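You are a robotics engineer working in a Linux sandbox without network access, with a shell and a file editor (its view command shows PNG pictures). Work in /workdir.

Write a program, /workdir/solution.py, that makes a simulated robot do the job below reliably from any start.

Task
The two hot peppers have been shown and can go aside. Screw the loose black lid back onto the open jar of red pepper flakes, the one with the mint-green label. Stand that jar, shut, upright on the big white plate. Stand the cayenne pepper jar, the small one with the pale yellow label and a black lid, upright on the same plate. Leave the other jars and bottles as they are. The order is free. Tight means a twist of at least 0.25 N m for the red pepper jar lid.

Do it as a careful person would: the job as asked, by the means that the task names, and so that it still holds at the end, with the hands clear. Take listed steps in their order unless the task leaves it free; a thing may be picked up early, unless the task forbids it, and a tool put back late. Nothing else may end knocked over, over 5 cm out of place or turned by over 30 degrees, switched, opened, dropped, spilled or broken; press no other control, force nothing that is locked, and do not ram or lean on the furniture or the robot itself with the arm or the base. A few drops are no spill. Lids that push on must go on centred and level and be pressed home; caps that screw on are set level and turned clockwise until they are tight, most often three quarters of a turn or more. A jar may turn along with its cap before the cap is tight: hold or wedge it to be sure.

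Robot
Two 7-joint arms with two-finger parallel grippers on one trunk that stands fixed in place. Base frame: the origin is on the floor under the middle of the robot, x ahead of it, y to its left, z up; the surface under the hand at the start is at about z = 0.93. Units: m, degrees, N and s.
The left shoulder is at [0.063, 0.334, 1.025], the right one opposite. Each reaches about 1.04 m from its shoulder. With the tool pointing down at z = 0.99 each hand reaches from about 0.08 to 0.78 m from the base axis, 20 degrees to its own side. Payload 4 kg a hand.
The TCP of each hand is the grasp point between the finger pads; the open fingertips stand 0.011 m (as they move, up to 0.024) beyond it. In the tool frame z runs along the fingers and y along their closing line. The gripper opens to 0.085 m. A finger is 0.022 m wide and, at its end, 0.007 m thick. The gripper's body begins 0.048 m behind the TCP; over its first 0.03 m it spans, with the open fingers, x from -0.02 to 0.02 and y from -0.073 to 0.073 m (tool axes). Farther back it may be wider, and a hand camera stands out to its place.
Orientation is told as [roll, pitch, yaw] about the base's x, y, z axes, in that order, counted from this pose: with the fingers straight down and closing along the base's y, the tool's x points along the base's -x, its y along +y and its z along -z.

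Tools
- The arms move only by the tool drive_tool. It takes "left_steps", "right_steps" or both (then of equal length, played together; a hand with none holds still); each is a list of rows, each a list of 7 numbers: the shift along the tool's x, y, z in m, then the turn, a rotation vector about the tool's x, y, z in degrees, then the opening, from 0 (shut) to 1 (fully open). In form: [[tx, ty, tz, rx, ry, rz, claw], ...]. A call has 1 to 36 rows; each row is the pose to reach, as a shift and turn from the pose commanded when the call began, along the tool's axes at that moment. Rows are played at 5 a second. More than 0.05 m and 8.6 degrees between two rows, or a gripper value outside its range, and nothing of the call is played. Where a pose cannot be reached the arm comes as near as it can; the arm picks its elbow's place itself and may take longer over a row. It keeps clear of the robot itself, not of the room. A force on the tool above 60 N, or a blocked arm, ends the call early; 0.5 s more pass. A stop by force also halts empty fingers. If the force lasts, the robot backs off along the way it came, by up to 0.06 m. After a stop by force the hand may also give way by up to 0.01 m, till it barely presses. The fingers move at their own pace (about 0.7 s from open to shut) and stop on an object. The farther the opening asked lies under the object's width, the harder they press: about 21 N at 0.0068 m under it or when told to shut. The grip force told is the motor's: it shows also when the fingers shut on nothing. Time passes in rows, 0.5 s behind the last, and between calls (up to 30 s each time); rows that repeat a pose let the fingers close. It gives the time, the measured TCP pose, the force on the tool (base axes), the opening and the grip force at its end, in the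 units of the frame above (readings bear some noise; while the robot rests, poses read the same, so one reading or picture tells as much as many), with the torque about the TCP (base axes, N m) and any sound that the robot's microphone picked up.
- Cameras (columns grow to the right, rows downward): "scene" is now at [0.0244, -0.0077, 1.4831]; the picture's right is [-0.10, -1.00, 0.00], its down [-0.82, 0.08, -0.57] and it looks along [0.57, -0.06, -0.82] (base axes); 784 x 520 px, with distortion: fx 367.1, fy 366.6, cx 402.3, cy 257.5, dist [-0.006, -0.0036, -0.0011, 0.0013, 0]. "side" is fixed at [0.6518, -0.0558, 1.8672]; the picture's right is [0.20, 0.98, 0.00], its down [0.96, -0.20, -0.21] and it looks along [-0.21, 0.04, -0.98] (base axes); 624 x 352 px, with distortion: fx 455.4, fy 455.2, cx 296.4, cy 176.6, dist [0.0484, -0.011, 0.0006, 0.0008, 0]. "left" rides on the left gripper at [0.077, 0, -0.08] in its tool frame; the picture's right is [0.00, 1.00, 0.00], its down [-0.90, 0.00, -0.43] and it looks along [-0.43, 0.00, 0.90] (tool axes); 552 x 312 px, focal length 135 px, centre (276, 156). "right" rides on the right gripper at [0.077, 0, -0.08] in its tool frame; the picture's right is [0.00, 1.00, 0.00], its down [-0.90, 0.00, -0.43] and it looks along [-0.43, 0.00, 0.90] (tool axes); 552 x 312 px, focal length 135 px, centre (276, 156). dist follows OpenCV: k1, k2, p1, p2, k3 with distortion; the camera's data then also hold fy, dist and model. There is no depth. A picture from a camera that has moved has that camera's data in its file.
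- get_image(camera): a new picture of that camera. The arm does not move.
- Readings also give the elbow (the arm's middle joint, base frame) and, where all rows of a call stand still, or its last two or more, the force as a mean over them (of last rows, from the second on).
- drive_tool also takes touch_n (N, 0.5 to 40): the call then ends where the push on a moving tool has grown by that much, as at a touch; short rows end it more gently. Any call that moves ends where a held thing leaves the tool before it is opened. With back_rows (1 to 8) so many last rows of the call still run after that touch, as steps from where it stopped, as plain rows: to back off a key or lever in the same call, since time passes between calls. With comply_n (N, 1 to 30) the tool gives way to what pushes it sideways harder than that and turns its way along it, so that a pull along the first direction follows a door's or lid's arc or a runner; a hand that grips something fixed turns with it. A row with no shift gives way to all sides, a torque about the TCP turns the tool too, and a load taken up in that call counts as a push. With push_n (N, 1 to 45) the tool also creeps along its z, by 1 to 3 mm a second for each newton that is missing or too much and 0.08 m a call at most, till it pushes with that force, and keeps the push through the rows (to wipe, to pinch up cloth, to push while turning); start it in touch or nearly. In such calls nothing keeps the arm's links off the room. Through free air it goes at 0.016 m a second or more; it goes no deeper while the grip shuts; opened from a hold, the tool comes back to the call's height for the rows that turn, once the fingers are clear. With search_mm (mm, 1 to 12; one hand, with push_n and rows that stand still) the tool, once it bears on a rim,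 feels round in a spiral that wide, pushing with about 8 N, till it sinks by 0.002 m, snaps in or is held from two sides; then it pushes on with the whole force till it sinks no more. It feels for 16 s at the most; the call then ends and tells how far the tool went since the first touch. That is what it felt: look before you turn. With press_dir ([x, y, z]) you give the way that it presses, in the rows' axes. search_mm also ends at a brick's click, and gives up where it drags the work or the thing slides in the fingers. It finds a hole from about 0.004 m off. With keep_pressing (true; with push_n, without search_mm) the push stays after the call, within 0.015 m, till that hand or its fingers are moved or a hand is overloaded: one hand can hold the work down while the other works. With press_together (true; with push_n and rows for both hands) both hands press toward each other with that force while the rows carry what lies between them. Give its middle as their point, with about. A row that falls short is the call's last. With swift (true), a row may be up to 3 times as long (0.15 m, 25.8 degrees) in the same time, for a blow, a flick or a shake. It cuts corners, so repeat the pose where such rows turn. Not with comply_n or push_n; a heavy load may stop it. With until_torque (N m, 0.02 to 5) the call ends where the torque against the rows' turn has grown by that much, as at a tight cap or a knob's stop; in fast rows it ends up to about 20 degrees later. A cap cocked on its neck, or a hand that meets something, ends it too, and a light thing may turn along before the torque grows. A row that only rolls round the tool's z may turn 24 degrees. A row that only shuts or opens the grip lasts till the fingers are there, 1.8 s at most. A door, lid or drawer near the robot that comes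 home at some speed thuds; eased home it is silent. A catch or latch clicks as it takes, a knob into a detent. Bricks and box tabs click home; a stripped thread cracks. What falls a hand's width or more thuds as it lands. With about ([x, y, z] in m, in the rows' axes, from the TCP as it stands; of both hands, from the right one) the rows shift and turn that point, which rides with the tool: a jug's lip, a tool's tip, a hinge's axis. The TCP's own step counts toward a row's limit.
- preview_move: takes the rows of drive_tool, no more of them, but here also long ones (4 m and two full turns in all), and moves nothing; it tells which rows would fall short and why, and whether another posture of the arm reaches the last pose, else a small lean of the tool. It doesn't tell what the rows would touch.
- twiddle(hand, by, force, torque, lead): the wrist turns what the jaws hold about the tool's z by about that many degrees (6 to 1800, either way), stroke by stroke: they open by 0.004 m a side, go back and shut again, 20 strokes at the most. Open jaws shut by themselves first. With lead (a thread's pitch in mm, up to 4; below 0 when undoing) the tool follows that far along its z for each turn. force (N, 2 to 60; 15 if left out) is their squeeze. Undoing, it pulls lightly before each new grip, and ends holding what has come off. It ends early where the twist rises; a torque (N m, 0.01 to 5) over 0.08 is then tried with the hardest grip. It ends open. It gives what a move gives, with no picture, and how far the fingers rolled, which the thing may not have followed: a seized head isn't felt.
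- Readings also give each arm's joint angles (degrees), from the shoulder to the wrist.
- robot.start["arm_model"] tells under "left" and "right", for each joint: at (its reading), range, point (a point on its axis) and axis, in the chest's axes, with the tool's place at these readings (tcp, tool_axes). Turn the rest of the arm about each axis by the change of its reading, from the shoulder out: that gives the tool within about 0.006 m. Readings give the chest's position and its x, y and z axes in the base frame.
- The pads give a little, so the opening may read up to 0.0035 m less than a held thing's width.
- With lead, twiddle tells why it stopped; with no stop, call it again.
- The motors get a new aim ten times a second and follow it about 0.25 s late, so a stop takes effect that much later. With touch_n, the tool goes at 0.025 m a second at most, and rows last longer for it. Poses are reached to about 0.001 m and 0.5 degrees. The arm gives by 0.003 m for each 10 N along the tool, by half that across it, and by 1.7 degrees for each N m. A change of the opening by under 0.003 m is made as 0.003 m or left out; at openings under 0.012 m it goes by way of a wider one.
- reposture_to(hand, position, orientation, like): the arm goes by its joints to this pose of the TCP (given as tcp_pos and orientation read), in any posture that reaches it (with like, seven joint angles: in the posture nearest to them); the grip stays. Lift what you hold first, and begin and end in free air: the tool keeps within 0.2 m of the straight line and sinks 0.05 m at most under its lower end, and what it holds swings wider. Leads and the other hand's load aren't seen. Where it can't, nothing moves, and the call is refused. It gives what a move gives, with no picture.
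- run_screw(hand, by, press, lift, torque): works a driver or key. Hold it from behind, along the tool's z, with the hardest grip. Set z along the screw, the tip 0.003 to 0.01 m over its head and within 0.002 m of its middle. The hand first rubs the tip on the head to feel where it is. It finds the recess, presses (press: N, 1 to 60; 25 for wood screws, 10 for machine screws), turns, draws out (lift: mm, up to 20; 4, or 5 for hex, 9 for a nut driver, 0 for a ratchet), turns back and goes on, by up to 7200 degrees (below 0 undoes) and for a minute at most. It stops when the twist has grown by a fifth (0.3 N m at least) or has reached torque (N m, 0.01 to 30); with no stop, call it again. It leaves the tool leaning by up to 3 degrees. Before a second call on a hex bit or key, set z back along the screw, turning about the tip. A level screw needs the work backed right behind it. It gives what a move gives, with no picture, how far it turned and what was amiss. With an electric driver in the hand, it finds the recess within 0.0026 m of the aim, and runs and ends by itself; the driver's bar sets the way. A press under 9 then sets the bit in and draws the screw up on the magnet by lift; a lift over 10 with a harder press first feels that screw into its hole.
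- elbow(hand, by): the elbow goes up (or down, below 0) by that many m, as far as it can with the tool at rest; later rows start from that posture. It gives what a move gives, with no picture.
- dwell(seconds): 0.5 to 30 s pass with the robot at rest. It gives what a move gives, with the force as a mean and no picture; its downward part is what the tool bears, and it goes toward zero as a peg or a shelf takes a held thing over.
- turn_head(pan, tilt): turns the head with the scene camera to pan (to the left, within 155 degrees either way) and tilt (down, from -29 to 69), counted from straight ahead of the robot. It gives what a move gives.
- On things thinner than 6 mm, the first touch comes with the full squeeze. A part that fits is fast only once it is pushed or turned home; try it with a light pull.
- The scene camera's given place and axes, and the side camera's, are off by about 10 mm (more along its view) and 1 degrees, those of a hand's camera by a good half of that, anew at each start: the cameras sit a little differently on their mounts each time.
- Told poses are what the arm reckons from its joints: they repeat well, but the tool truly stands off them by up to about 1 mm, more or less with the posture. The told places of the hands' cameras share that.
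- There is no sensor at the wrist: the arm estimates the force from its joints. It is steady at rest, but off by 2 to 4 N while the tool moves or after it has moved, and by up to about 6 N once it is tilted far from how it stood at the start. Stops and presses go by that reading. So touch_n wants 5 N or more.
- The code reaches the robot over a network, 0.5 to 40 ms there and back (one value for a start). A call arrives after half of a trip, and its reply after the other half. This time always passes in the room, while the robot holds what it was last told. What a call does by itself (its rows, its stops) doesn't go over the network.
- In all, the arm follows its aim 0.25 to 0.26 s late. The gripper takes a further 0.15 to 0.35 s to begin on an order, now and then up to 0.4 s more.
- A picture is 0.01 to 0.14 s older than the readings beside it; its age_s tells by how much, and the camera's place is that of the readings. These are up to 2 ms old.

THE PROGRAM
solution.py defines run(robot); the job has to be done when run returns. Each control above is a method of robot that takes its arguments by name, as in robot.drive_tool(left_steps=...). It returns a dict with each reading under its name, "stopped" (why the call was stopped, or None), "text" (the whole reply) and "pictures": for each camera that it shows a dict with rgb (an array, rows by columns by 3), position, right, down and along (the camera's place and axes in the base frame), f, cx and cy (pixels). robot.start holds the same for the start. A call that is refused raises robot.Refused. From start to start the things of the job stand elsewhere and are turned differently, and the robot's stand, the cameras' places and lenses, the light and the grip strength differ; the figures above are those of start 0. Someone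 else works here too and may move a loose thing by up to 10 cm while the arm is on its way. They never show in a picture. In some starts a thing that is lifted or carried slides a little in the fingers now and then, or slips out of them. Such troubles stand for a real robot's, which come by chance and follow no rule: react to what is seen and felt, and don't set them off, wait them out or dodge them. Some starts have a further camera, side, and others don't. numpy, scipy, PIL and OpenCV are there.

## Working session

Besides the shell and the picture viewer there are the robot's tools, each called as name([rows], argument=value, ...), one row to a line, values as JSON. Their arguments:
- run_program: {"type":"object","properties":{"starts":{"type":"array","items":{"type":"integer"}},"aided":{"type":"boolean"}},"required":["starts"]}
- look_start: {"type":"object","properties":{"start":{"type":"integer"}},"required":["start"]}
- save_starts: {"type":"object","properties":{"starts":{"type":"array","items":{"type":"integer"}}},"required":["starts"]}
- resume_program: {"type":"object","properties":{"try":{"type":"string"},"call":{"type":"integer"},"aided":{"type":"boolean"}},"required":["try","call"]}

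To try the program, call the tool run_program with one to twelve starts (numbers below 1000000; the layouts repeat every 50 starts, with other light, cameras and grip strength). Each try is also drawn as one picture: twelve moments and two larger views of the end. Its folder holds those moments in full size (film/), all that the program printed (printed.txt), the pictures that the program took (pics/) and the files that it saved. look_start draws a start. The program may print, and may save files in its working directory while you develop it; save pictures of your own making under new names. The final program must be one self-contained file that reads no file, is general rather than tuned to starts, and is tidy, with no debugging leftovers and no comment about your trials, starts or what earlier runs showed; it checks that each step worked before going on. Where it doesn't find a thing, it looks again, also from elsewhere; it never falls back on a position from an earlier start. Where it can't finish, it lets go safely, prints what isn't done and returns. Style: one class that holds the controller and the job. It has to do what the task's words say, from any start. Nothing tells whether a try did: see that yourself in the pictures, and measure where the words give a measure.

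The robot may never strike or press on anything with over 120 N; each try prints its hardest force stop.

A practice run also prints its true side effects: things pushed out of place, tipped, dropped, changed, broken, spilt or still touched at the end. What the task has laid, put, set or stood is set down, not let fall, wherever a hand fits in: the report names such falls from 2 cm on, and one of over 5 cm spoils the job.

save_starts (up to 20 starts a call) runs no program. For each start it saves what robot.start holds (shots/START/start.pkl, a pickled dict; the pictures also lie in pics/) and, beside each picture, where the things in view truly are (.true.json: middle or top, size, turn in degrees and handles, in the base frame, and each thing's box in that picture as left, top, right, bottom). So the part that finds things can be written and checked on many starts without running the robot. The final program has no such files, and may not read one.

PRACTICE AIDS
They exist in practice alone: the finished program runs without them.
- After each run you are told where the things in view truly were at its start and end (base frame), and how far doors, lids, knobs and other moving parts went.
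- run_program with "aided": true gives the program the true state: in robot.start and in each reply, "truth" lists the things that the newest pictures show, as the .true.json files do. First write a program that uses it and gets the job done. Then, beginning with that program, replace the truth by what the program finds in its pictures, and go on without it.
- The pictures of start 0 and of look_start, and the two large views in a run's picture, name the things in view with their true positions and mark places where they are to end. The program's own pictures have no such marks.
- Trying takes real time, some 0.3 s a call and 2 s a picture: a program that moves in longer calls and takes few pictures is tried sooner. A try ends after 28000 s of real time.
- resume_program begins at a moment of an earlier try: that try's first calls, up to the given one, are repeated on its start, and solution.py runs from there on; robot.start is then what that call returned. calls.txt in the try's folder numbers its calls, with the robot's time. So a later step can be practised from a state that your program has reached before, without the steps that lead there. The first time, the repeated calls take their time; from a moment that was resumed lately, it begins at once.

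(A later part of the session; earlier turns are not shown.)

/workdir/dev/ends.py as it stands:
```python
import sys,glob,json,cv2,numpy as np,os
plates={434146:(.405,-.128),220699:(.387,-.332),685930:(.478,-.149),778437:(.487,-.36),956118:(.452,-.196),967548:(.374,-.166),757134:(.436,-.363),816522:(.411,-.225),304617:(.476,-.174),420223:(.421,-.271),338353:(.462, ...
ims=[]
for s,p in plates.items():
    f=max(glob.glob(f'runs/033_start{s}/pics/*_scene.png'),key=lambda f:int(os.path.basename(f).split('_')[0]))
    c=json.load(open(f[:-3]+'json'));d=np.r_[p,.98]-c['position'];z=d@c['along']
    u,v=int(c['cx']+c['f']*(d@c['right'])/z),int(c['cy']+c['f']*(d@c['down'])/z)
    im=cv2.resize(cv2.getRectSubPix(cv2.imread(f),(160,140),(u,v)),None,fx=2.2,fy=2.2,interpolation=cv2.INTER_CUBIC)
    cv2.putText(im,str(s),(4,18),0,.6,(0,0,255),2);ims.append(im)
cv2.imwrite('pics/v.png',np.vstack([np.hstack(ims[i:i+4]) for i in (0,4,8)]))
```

View /workdir/pics/v.png

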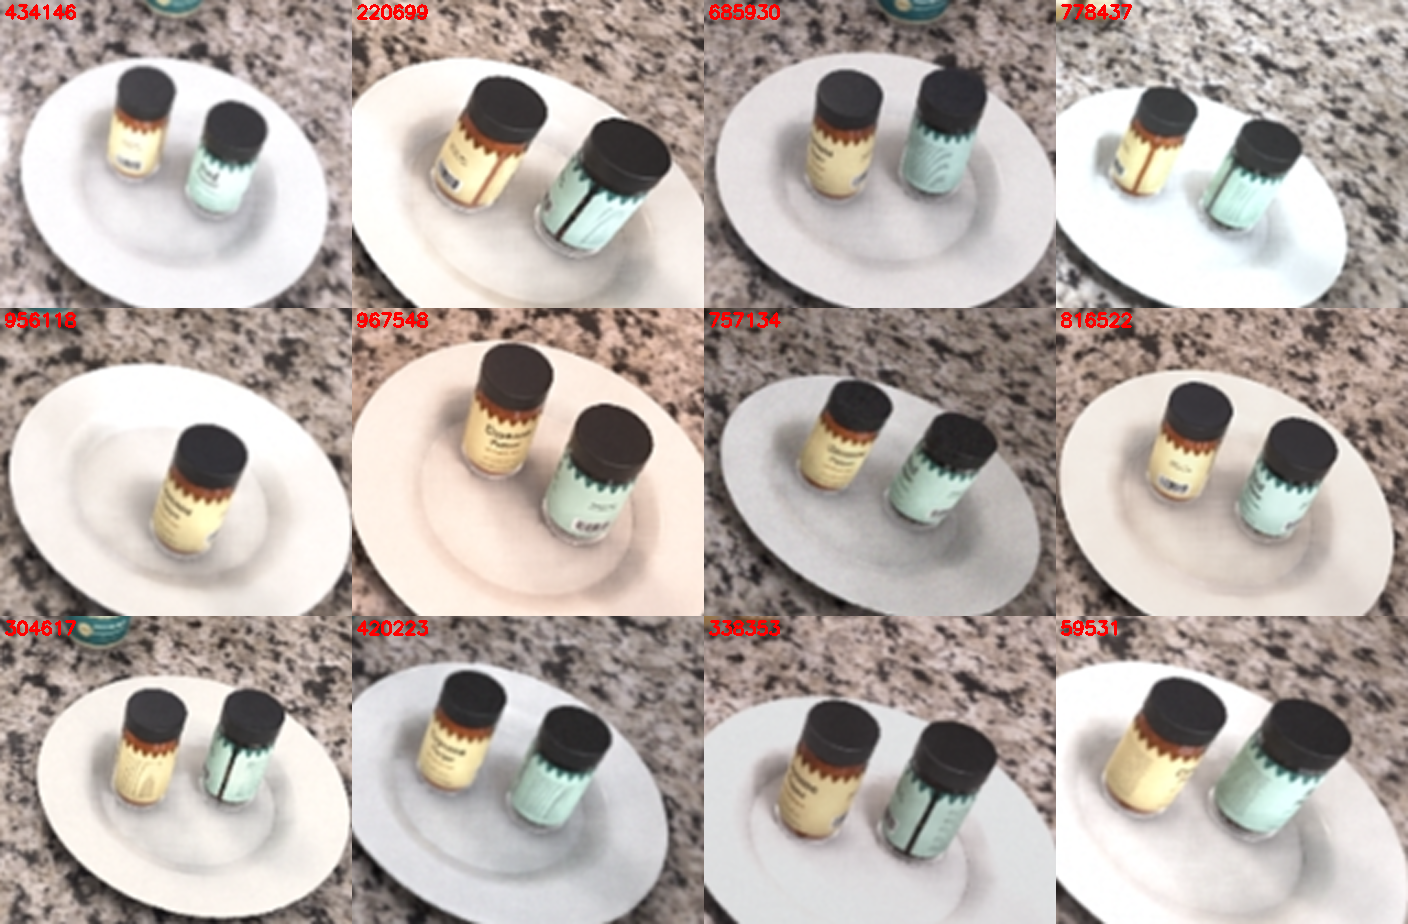

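run_program(starts=[611215,702366,158421,893175,274582,530935,366788,947240,125691,481842,809394,653747])

```text
start 611215: the program ran to its end; ended at 334 s after 289 calls; force stops 0; side effects: none; picture: runs/034_start611215/film.png
truly, at the start (base frame, m): red pepper jar middle [0.671, 0.257, 0.982], turned 36.0 degrees; dinner plate middle [0.49, -0.371, 0.942], turned 91.0 degrees; cayenne pepper jar middle [0.657, 0.035, 0.982], turned -70.0 degrees; seasoned salt jar cap middle [0.707, -0.165, 0.998], turned -88.0 degrees; cayenne pepper jar lid middle [0.657, 0.035, 1.029], turned -70.0 degrees; seasoned salt jar middle [0.707, -0.165, 0.965], turned -88.0 degrees; stone ground mustard bottle cap middle [0.777, -0.24, 1.086], turned -92.0 degrees; dijon mustard bottle cap middle [0.778, -0.165, 1.045], turned -89.0 degrees; cajun seasoning jar lid middle [0.778, -0.1, 1.027], turned -90.0 degrees; stone ground mustard bottle middle [0.777, -0.24, 1.011], turned -92.0 degrees; dijon mustard bottle middle [0.778, -0.165, 0.991], turned -89.0 degrees; red pepper jar lid middle [0.6, 0.13, 0.938], turned -90.0 degrees; cajun seasoning jar middle [0.778, -0.1, 0.98], turned -90.0 degrees; curry powder jar lid middle [0.785, -0.304, 1.036], turned -92.0 degrees; curry powder jar middle [0.785, -0.304, 0.985], turned -92.0 degrees; balsamic vinegar bottle cap middle [0.836, -0.004, 1.187], turned -93.0 degrees
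truly, at the end (base frame, m): red pepper jar middle [0.471, -0.407, 0.988], turned 35.0 degrees; dinner plate middle [0.49, -0.371, 0.942], turned 92.0 degrees; cayenne pepper jar middle [0.511, -0.34, 0.988], turned -69.0 degrees; red pepper jar lid middle [0.471, -0.407, 1.035], turned -28.0 degrees; cayenne pepper jar lid middle [0.511, -0.34, 1.035], turned -69.0 degrees
truly, parts that move: grinder head turns from 0 (shut) to 360 (open) degrees: -0 at the start, -0 to -0 on the way, -0 at the end

start 702366: the program ran to its end; ended at 364 s after 341 calls; force stops 0; side effects: none; picture: runs/034_start702366/film.png
truly, at the start (base frame, m): red pepper jar middle [0.643, -0.047, 0.982], turned -165.0 degrees; dinner plate middle [0.399, -0.212, 0.942], turned -177.0 degrees; cayenne pepper jar middle [0.604, 0.165, 0.982], turned 137.0 degrees; cayenne pepper jar lid middle [0.604, 0.165, 1.029], turned 137.0 degrees; red pepper jar lid middle [0.55, 0.08, 0.938], turned -90.0 degrees; butter block middle [0.751, 0.159, 0.986], turned -91.0 degrees; seasoned salt jar cap middle [0.657, -0.215, 0.998], turned -88.0 degrees; butter block middle [0.749, 0.158, 0.949], turned -89.0 degrees; tallow jar lid middle [0.797, 0.086, 1.045], turned -77.0 degrees; seasoned salt jar middle [0.657, -0.215, 0.965], turned -88.0 degrees; white wine vinegar bottle cap middle [0.791, 0.009, 1.188], turned -85.0 degrees; tallow jar middle [0.797, 0.086, 0.989], turned -77.0 degrees; white wine vinegar bottle middle [0.791, 0.009, 1.062], turned -85.0 degrees; dijon mustard bottle cap middle [0.728, -0.215, 1.045], turned -89.0 degrees; cajun seasoning jar lid middle [0.728, -0.15, 1.027], turned -90.0 degrees; stone ground mustard bottle cap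 middle [0.727, -0.29, 1.086], turned -92.0 degrees
truly, at the end (base frame, m): red pepper jar middle [0.4, -0.251, 0.988], turned -162.0 degrees; dinner plate middle [0.399, -0.212, 0.942], turned -177.0 degrees; cayenne pepper jar middle [0.399, -0.169, 0.988], turned 111.0 degrees; red pepper jar lid middle [0.4, -0.251, 1.035], turned -1.0 degrees
truly, parts that move: grinder head turns from 0 (shut) to 360 (open) degrees: -0 at the start, -0 to -0 on the way, -0 at the end

start 158421: the program ran to its end; ended at 343 s after 323 calls; force stops 0; side effects: none; picture: runs/034_start158421/film.png
truly, at the start (base frame, m): red pepper jar middle [0.724, 0.233, 0.982], turned -88.0 degrees; dinner plate middle [0.4, -0.394, 0.942], turned -14.0 degrees; cayenne pepper jar middle [0.624, 0.224, 0.982], turned -110.0 degrees; seasoned salt jar cap middle [0.657, -0.215, 0.998], turned -88.0 degrees; red pepper jar lid middle [0.55, 0.08, 0.938], turned -90.0 degrees; seasoned salt jar middle [0.657, -0.215, 0.965], turned -88.0 degrees; cajun seasoning jar lid middle [0.728, -0.151, 1.027], turned -90.0 degrees; dijon mustard bottle cap middle [0.728, -0.216, 1.045], turned -89.0 degrees; stone ground mustard bottle cap middle [0.726, -0.29, 1.086], turned -92.0 degrees; cajun seasoning jar middle [0.728, -0.151, 0.98], turned -90.0 degrees; balsamic vinegar bottle cap middle [0.786, -0.055, 1.187], turned -93.0 degrees; dijon mustard bottle middle [0.728, -0.216, 0.991], turned -89.0 degrees; stone ground mustard bottle middle [0.726, -0.29, 1.011], turned -92.0 degrees
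truly, at the end (base frame, m): red pepper jar middle [0.401, -0.433, 0.988], turned -106.0 degrees; dinner plate middle [0.4, -0.394, 0.942], turned -14.0 degrees; cayenne pepper jar middle [0.401, -0.355, 0.988], turned -109.0 degrees; red pepper jar lid middle [0.401, -0.433, 1.035], turned 11.0 degrees; cayenne pepper jar lid middle [0.401, -0.355, 1.035], turned -109.0 degrees
truly, parts that move: grinder head turns from 0 (shut) to 360 (open) degrees: -0 at the start, -0 to -0 on the way, -0 at the end

start 893175: the program ran to its end; ended at 328 s after 312 calls; force stops 0; side effects: none; picture: runs/034_start893175/film.png
truly, at the start (base frame, m): red pepper jar middle [0.616, 0.167, 0.982], turned -141.0 degrees; dinner plate middle [0.411, -0.309, 0.942], turned 57.0 degrees; cayenne pepper jar middle [0.548, -0.042, 0.982], turned -5.0 degrees; cayenne pepper jar lid middle [0.548, -0.042, 1.029], turned -5.0 degrees; seasoned salt jar cap middle [0.657, -0.215, 0.998], turned -88.0 degrees; red pepper jar lid middle [0.55, 0.08, 0.938], turned -90.0 degrees; seasoned salt jar middle [0.657, -0.215, 0.965], turned -88.0 degrees; dijon mustard bottle cap middle [0.728, -0.216, 1.045], turned -89.0 degrees; stone ground mustard bottle cap middle [0.726, -0.29, 1.086], turned -92.0 degrees; cajun seasoning jar lid middle [0.728, -0.151, 1.027], turned -90.0 degrees; dijon mustard bottle middle [0.728, -0.216, 0.991], turned -89.0 degrees; stone ground mustard bottle middle [0.726, -0.29, 1.011], turned -92.0 degrees; cajun seasoning jar middle [0.728, -0.151, 0.98], turned -90.0 degrees; curry powder jar lid middle [0.735, -0.355, 1.036], turned -92.0 degrees; butter block middle [0.751, 0.159, 0.986], turned -91.0 degrees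; curry powder jar middle [0.735, -0.355, 0.985], turned -92.0 degrees
truly, at the end (base frame, m): red pepper jar middle [0.393, -0.343, 0.988], turned 137.0 degrees; dinner plate middle [0.411, -0.309, 0.942], turned 57.0 degrees; cayenne pepper jar middle [0.411, -0.271, 0.988], turned -5.0 degrees; red pepper jar lid middle [0.393, -0.343, 1.035], turned 8.0 degrees; cayenne pepper jar lid middle [0.411, -0.271, 1.035], turned -5.0 degrees
truly, parts that move: grinder head turns from 0 (shut) to 360 (open) degrees: -0 at the start, -0 to -0 on the way, -0 at the end

start 274582: the program ran to its end; ended at 348 s after 338 calls; force stops 0; side effects: none; picture: runs/034_start274582/film.png
truly, at the start (base frame, m): red pepper jar middle [0.657, 0.058, 0.982], turned 43.0 degrees; dinner plate middle [0.384, -0.343, 0.942], turned -63.0 degrees; cayenne pepper jar middle [0.654, -0.051, 0.982], turned 157.0 degrees; red pepper jar lid middle [0.55, 0.13, 0.938], turned -90.0 degrees; cayenne pepper jar lid middle [0.654, -0.051, 1.029], turned 157.0 degrees; seasoned salt jar cap middle [0.657, -0.165, 0.998], turned -88.0 degrees; seasoned salt jar middle [0.657, -0.165, 0.965], turned -88.0 degrees; stone ground mustard bottle cap middle [0.726, -0.24, 1.086], turned -92.0 degrees; dijon mustard bottle cap middle [0.728, -0.166, 1.045], turned -89.0 degrees; cajun seasoning jar lid middle [0.728, -0.101, 1.027], turned -90.0 degrees; butter block middle [0.751, 0.209, 0.986], turned -91.0 degrees; dijon mustard bottle middle [0.728, -0.166, 0.991], turned -89.0 degrees; stone ground mustard bottle middle [0.726, -0.24, 1.011], turned -92.0 degrees; white wine vinegar bottle cap middle [0.791, 0.059, 1.188], turned -85.0 degrees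; cajun seasoning jar middle [0.728, -0.101, 0.98], turned -90.0 degrees; balsamic vinegar bottle cap middle [0.786, -0.005, 1.187], turned -93.0 degrees
truly, at the end (base frame, m): red pepper jar middle [0.351, -0.365, 0.988], turned 44.0 degrees; dinner plate middle [0.384, -0.343, 0.942], turned -63.0 degrees; cayenne pepper jar middle [0.405, -0.309, 0.988], turned 116.0 degrees; red pepper jar lid middle [0.351, -0.365, 1.035], turned 30.0 degrees; cayenne pepper jar lid middle [0.405, -0.309, 1.035], turned 116.0 degrees
truly, parts that move: grinder head turns from 0 (shut) to 360 (open) degrees: -0 at the start, -0 to -0 on the way, -0 at the end

start 530935: the program ran to its end; ended at 279 s after 266 calls; force stops 0; side effects: none; picture: runs/034_start530935/film.png
truly, at the start (base frame, m): red pepper jar middle [0.612, 0.109, 0.982], turned -162.0 degrees; dinner plate middle [0.471, -0.133, 0.942], turned -86.0 degrees; cayenne pepper jar middle [0.692, 0.023, 0.982], turned -137.0 degrees; red pepper jar lid middle [0.6, 0.18, 0.938], turned -90.0 degrees; cayenne pepper jar lid middle [0.692, 0.023, 1.029], turned -137.0 degrees; seasoned salt jar cap middle [0.707, -0.115, 0.998], turned -88.0 degrees; seasoned salt jar middle [0.707, -0.115, 0.965], turned -88.0 degrees; butter block middle [0.801, 0.259, 0.986], turned -91.0 degrees; dijon mustard bottle cap middle [0.778, -0.116, 1.045], turned -89.0 degrees; stone ground mustard bottle cap middle [0.776, -0.19, 1.086], turned -92.0 degrees; cajun seasoning jar lid middle [0.778, -0.051, 1.027], turned -90.0 degrees; butter block middle [0.799, 0.258, 0.949], turned -89.0 degrees; white wine vinegar bottle cap middle [0.841, 0.109, 1.188], turned -85.0 degrees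; dijon mustard bottle middle [0.778, -0.116, 0.991], turned -89.0 degrees; tallow jar lid middle [0.847, 0.186, 1.045], turned -77.0 degrees; stone ground mustard bottle middle [0.776, -0.19, 1.011], turned -92.0 degrees
truly, at the end (base frame, m): red pepper jar middle [0.435, -0.135, 0.988], turned -162.0 degrees; dinner plate middle [0.471, -0.133, 0.942], turned -86.0 degrees; cayenne pepper jar middle [0.506, -0.116, 0.988], turned -174.0 degrees
truly, parts that move: grinder head turns from 0 (shut) to 360 (open) degrees: -0 at the start, -0 to -0 on the way, -0 at the end

start 366788: the program ran to its end; ended at 365 s after 336 calls; force stops 0; side effects: none; picture: runs/034_start366788/film.png
truly, at the start (base frame, m): red pepper jar middle [0.673, 0.056, 0.982], turned -95.0 degrees; dinner plate middle [0.395, -0.204, 0.942], turned 64.0 degrees; cayenne pepper jar middle [0.788, 0.353, 0.982], turned -112.0 degrees; red pepper jar lid middle [0.55, 0.13, 0.938], turned -90.0 degrees; seasoned salt jar cap middle [0.657, -0.165, 0.998], turned -88.0 degrees; seasoned salt jar middle [0.657, -0.165, 0.965], turned -88.0 degrees; cajun seasoning jar lid middle [0.728, -0.1, 1.027], turned -90.0 degrees; dijon mustard bottle cap middle [0.728, -0.165, 1.045], turned -89.0 degrees; stone ground mustard bottle cap middle [0.727, -0.24, 1.086], turned -92.0 degrees; cajun seasoning jar middle [0.728, -0.1, 0.98], turned -90.0 degrees; dijon mustard bottle middle [0.728, -0.165, 0.991], turned -89.0 degrees; butter block middle [0.751, 0.209, 0.986], turned -91.0 degrees; stone ground mustard bottle middle [0.727, -0.24, 1.011], turned -92.0 degrees; balsamic vinegar bottle cap middle [0.786, -0.004, 1.187], turned -93.0 degrees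; butter block middle [0.749, 0.208, 0.949], turned -89.0 degrees; balsamic vinegar bottle middle [0.786, -0.004, 1.062], turned -93.0 degrees
truly, at the end (base frame, m): red pepper jar middle [0.361, -0.224, 0.988], turned -96.0 degrees; dinner plate middle [0.395, -0.204, 0.942], turned 64.0 degrees; cayenne pepper jar middle [0.414, -0.172, 0.988], turned -165.0 degrees
truly, parts that move: grinder head turns from 0 (shut) to 360 (open) degrees: -0 at the start, -0 to -0 on the way, -0 at the end

start 947240: the program ran to its end; ended at 361 s after 346 calls; force stops 0; side effects: none; picture: runs/034_start947240/film.png
truly, at the start (base frame, m): red pepper jar middle [0.66, -0.072, 0.982], turned 17.0 degrees; dinner plate middle [0.386, -0.131, 0.942], turned -122.0 degrees; cayenne pepper jar middle [0.724, 0.343, 0.982], turned -87.0 degrees; red pepper jar lid middle [0.55, 0.13, 0.938], turned -90.0 degrees; cayenne pepper jar lid middle [0.724, 0.343, 1.029], turned -87.0 degrees; butter block middle [0.751, 0.209, 0.986], turned -91.0 degrees; butter block middle [0.749, 0.208, 0.949], turned -89.0 degrees; tallow jar lid middle [0.797, 0.136, 1.045], turned -77.0 degrees; white wine vinegar bottle cap middle [0.791, 0.059, 1.188], turned -85.0 degrees; white wine vinegar bottle middle [0.791, 0.059, 1.062], turned -85.0 degrees; balsamic vinegar bottle cap middle [0.786, -0.005, 1.187], turned -93.0 degrees; tallow jar middle [0.797, 0.136, 0.989], turned -77.0 degrees; balsamic vinegar bottle middle [0.786, -0.005, 1.062], turned -93.0 degrees; cajun seasoning jar lid middle [0.728, -0.101, 1.027], turned -90.0 degrees; seasoned salt jar cap middle [0.657, -0.165, 0.998], turned -88.0 degrees; cajun seasoning jar middle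 [0.728, -0.101, 0.98], turned -90.0 degrees
truly, at the end (base frame, m): red pepper jar middle [0.368, -0.166, 0.988], turned 31.0 degrees; dinner plate middle [0.386, -0.131, 0.942], turned -122.0 degrees; cayenne pepper jar middle [0.406, -0.098, 0.988], turned -101.0 degrees
truly, parts that move: grinder head turns from 0 (shut) to 360 (open) degrees: -0 at the start, -0 to -0 on the way, -0 at the end

start 125691: the program ran to its end; ended at 402 s after 350 calls; force stops 0; side effects: none; picture: runs/034_start125691/film.png
truly, at the start (base frame, m): red pepper jar middle [0.64, 0.068, 0.982], turned -135.0 degrees; dinner plate middle [0.364, -0.336, 0.942], turned -114.0 degrees; cayenne pepper jar middle [0.548, 0.165, 0.982], turned 151.0 degrees; cayenne pepper jar lid middle [0.548, 0.165, 1.029], turned 151.0 degrees; red pepper jar lid middle [0.55, 0.08, 0.938], turned -90.0 degrees; butter block middle [0.751, 0.159, 0.986], turned -91.0 degrees; seasoned salt jar cap middle [0.657, -0.215, 0.998], turned -88.0 degrees; butter block middle [0.749, 0.158, 0.949], turned -89.0 degrees; seasoned salt jar middle [0.657, -0.215, 0.965], turned -88.0 degrees; tallow jar lid middle [0.797, 0.086, 1.045], turned -77.0 degrees; stone ground mustard bottle cap middle [0.726, -0.29, 1.086], turned -92.0 degrees; dijon mustard bottle cap middle [0.728, -0.216, 1.045], turned -89.0 degrees; cajun seasoning jar lid middle [0.728, -0.151, 1.027], turned -90.0 degrees; white wine vinegar bottle cap middle [0.791, 0.009, 1.188], turned -85.0 degrees; tallow jar middle [0.797, 0.086, 0.989], turned -77.0 degrees
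truly, at the end (base frame, m): red pepper jar middle [0.344, -0.367, 0.988], turned -132.0 degrees; dinner plate middle [0.364, -0.336, 0.942], turned -114.0 degrees; cayenne pepper jar middle [0.385, -0.304, 0.988], turned 151.0 degrees; red pepper jar lid middle [0.344, -0.367, 1.035], turned 68.0 degrees; cayenne pepper jar lid middle [0.385, -0.304, 1.035], turned 151.0 degrees
truly, parts that move: grinder head turns from 0 (shut) to 360 (open) degrees: -0 at the start, -0 to -0 on the way, -0 at the end

start 481842: the program ran to its end; ended at 310 s after 278 calls; force stops 0; side effects: none; picture: runs/034_start481842/film.png
truly, at the start (base frame, m): red pepper jar middle [0.618, 0.276, 0.982], turned -43.0 degrees; dinner plate middle [0.387, -0.275, 0.942], turned -151.0 degrees; cayenne pepper jar middle [0.674, -0.032, 0.982], turned 117.0 degrees; red pepper jar lid middle [0.55, 0.13, 0.938], turned -90.0 degrees; cayenne pepper jar lid middle [0.674, -0.032, 1.029], turned 117.0 degrees; seasoned salt jar cap middle [0.657, -0.165, 0.998], turned -88.0 degrees; seasoned salt jar middle [0.657, -0.165, 0.965], turned -88.0 degrees; cajun seasoning jar lid middle [0.728, -0.101, 1.027], turned -90.0 degrees; dijon mustard bottle cap middle [0.728, -0.166, 1.045], turned -89.0 degrees; stone ground mustard bottle cap middle [0.726, -0.24, 1.086], turned -92.0 degrees; cajun seasoning jar middle [0.728, -0.101, 0.98], turned -90.0 degrees; dijon mustard bottle middle [0.728, -0.166, 0.991], turned -89.0 degrees; butter block middle [0.751, 0.209, 0.986], turned -91.0 degrees; stone ground mustard bottle middle [0.726, -0.24, 1.011], turned -92.0 degrees; balsamic vinegar bottle cap middle [0.786, -0.005, 1.187], turned -93.0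 degrees; butter block middle [0.749, 0.208, 0.949], turned -89.0 degrees
truly, at the end (base frame, m): red pepper jar middle [0.368, -0.312, 0.988], turned -57.0 degrees; dinner plate middle [0.387, -0.275, 0.942], turned -151.0 degrees; cayenne pepper jar middle [0.407, -0.243, 0.988], turned 72.0 degrees; red pepper jar lid middle [0.368, -0.312, 1.035], turned 92.0 degrees; cayenne pepper jar lid middle [0.407, -0.243, 1.035], turned 72.0 degrees
truly, parts that move: grinder head turns from 0 (shut) to 360 (open) degrees: -0 at the start, -0 to -0 on the way, -0 at the end

start 809394: the program ran to its end; ended at 490 s after 376 calls; force stops 0; side effects: none; picture: runs/034_start809394/film.png
truly, at the start (base frame, m): red pepper jar middle [0.294, 0.038, 0.982], turned -13.0 degrees; dinner plate middle [0.787, 0.114, 0.942], turned -176.0 degrees; cayenne pepper jar middle [0.603, -0.182, 0.982], turned -17.0 degrees; avocado oil bottle cap middle [0.372, -0.144, 1.196], turned 87.0 degrees; olive oil bottle cap middle [0.322, -0.211, 1.189], turned 92.0 degrees; oregano jar lid middle [0.428, 0.168, 1.027], turned 104.0 degrees; balsamic vinegar bottle cap middle [0.463, 0.055, 1.187], turned 87.0 degrees; pepper grinder cap middle [0.392, 0.216, 1.037], turned 90.0 degrees; grinder head middle [0.392, 0.216, 1.022], turned to -0.0 degrees (shut 0.0, open 360.0); dijon mustard bottle cap middle [0.522, 0.216, 1.045], turned 91.0 degrees; cajun seasoning jar lid middle [0.522, 0.151, 1.027], turned 90.0 degrees; balsamic vinegar bottle middle [0.463, 0.055, 1.062], turned 87.0 degrees; avocado oil bottle middle [0.372, -0.144, 1.067], turned 87.0 degrees; stone ground mustard bottle cap middle [0.523, 0.29, 1.086], turned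 88.0 degrees; oregano jar middle [0.428, 0.168, 0.981], turned 104.0 degrees; tallow jar lid middle [0.453, -0.086, 1.045], turned 103.0 degrees
truly, at the end (base frame, m): red pepper jar middle [0.769, 0.081, 0.988], turned -60.0 degrees; dinner plate middle [0.787, 0.114, 0.942], turned -176.0 degrees; cayenne pepper jar middle [0.806, 0.148, 0.988], turned -17.0 degrees; curry powder jar lid middle [0.515, 0.355, 1.036], turned 88.0 degrees; turmeric jar lid middle [0.412, 0.321, 1.042], turned 58.0 degrees; stone ground mustard bottle cap middle [0.523, 0.29, 1.086], turned 88.0 degrees; olive oil bottle cap middle [0.322, -0.211, 1.189], turned 92.0 degrees; curry powder jar middle [0.515, 0.355, 0.985], turned 88.0 degrees; turmeric jar middle [0.412, 0.321, 0.988], turned 58.0 degrees; garlic powder jar lid middle [0.337, 0.26, 1.032], turned 86.0 degrees; stone ground mustard bottle middle [0.523, 0.29, 1.011], turned 88.0 degrees
truly, parts that move: grinder head turns from 0 (shut) to 360 (open) degrees: -0 at the start, -0 to -0 on the way, -0 at the end; spice drawer slides from 0 (shut) to 380 (open) mm: 0 at the start, 0 to 0 on the way, 0 at the end

start 653747: the program ran to its end; ended at 308 s after 347 calls; force stops 0; side effects: none; picture: runs/034_start653747/film.png
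truly, at the start (base frame, m): red pepper jar middle [0.928, 0.0, 0.982], turned 53.0 degrees; dinner plate middle [0.374, -0.278, 0.942], turned -131.0 degrees; cayenne pepper jar middle [0.571, 0.253, 0.982], turned 162.0 degrees; cayenne pepper jar lid middle [0.571, 0.253, 1.029], turned 162.0 degrees; seasoned salt jar cap middle [0.657, -0.165, 0.998], turned -88.0 degrees; red pepper jar lid middle [0.55, 0.13, 0.938], turned -90.0 degrees; seasoned salt jar middle [0.657, -0.165, 0.965], turned -88.0 degrees; dijon mustard bottle cap middle [0.728, -0.166, 1.045], turned -89.0 degrees; cajun seasoning jar lid middle [0.728, -0.101, 1.027], turned -90.0 degrees; stone ground mustard bottle cap middle [0.726, -0.24, 1.086], turned -92.0 degrees; dijon mustard bottle middle [0.728, -0.166, 0.991], turned -89.0 degrees; cajun seasoning jar middle [0.728, -0.101, 0.98], turned -90.0 degrees; stone ground mustard bottle middle [0.726, -0.24, 1.011], turned -92.0 degrees; curry powder jar lid middle [0.735, -0.305, 1.036], turned -92.0 degrees; balsamic vinegar bottle cap middle [0.786, -0.005, 1.187], turned -93.0 degrees
truly, at the end (base frame, m): red pepper jar middle [0.928, 0.0, 0.982], turned 53.0 degrees; dinner plate middle [0.374, -0.278, 0.942], turned -131.0 degrees; cayenne pepper jar middle [0.336, -0.278, 0.988], turned 133.0 degrees; cayenne pepper jar lid middle [0.336, -0.278, 1.035], turned 133.0 degrees
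truly, parts that move: grinder head turns from 0 (shut) to 360 (open) degrees: -0 at the start, -0 to -0 on the way, -0 at the end
Not done: screwing the lid onto the red pepper jar
Not done: standing the red pepper jar on the plate
```

```bash
cd /workdir; for d in runs/034_*; do echo -n "$(wc -c < $d/printed.txt) "; done; echo; md5sum solution.py runs/034_start611215/solution.py; sed -i 's/^plates=.*/plates={611215:(.49,-.371),702366:(.399,-.212),158421:(.4,-.394),893175:(.411,-.309),274582:(.384,-.343),530935:(.471,-.133),366788:(.395,-.204),947240:(.386,-.131),125691:(.364,-.336),481842:(.387,-.275),809394:(.787,.114),653747:(.374,-.278)}/; s/033_start/034_start/' dev/ends.py && python3 dev/ends.py
```

```text
0 0 0 0 0 0 0 102 0 0 0 0 
611f68a6a9fda83d7031936bf08fb43e  solution.py
611f68a6a9fda83d7031936bf08fb43e  runs/034_start611215/solution.py
```

View /workdir/pics/v.png

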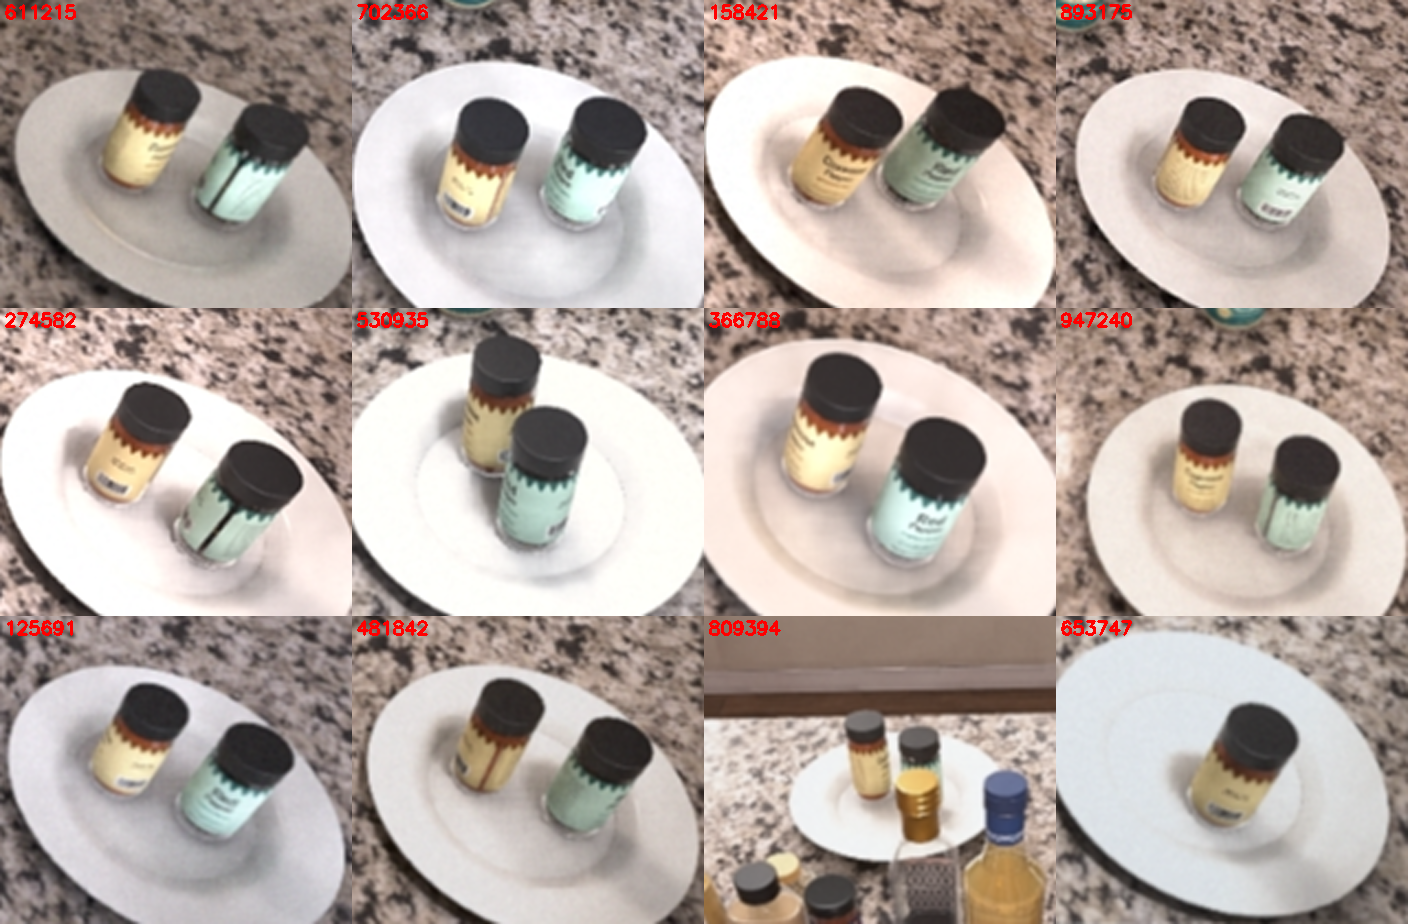

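View /workdir/runs/034_start809394/film.png

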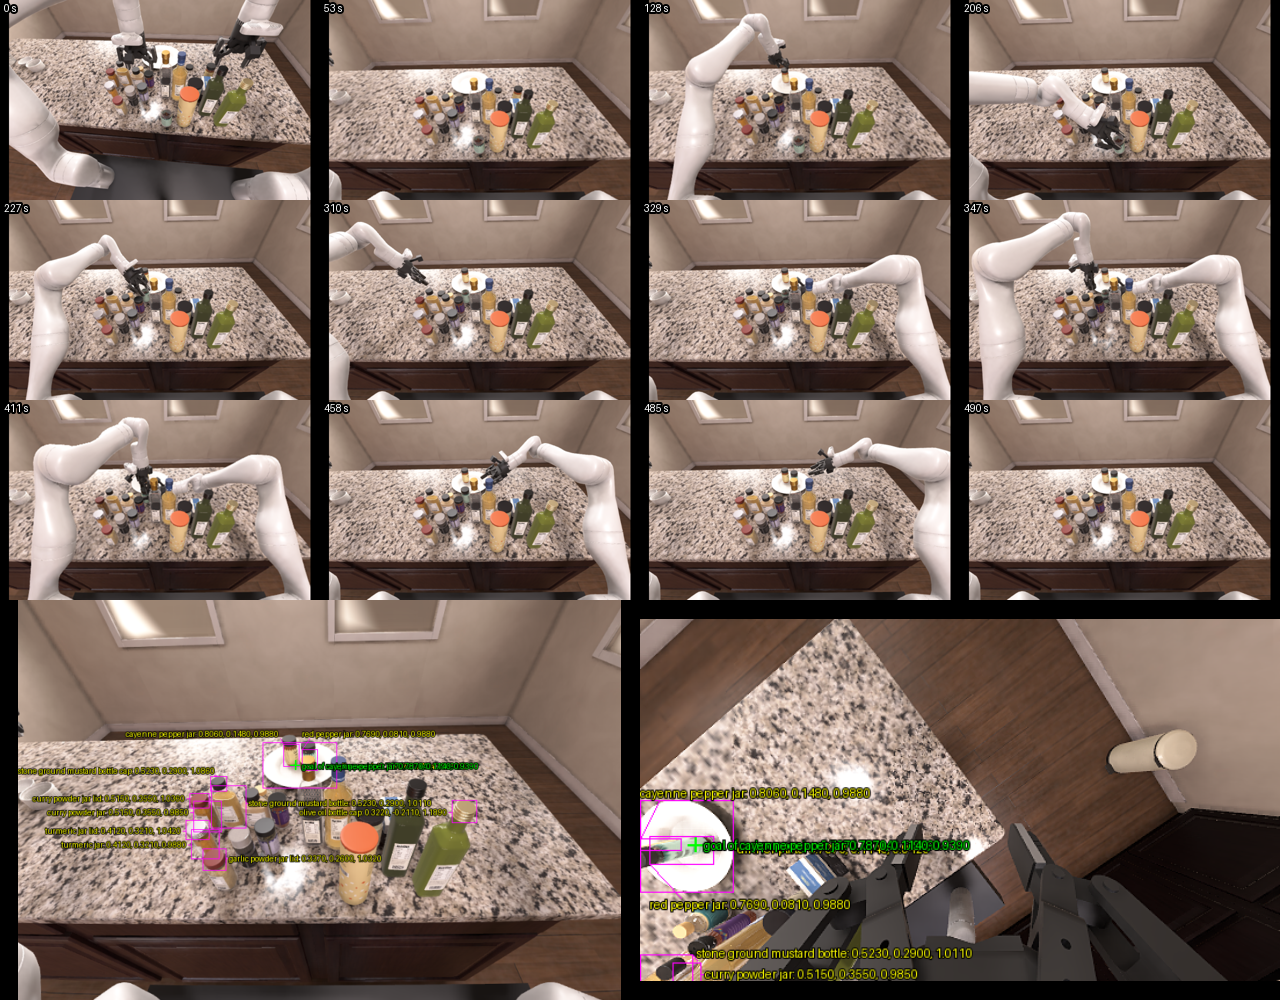

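```bash
cd /workdir && md5sum solution.py && grep -n -i -E "\b(trial|layout|debug|todo|dbg|truth|earlier run|start [0-9])" solution.py; grep -n -E "^(import|from|class|def run)|print\(" solution.py
```

```text
611f68a6a9fda83d7031936bf08fb43e  solution.py
10:import contextlib
11:import itertools
12:from types import SimpleNamespace
14:import cv2
15:import numpy as np
16:from scipy import ndimage, optimize
17:from scipy.spatial import KDTree
18:from scipy.spatial.transform import Rotation
693:class PepperJob:
1669:            print("Trouble:", trouble)
1693:            print("Not done:", task)
1696:def run(robot):
```

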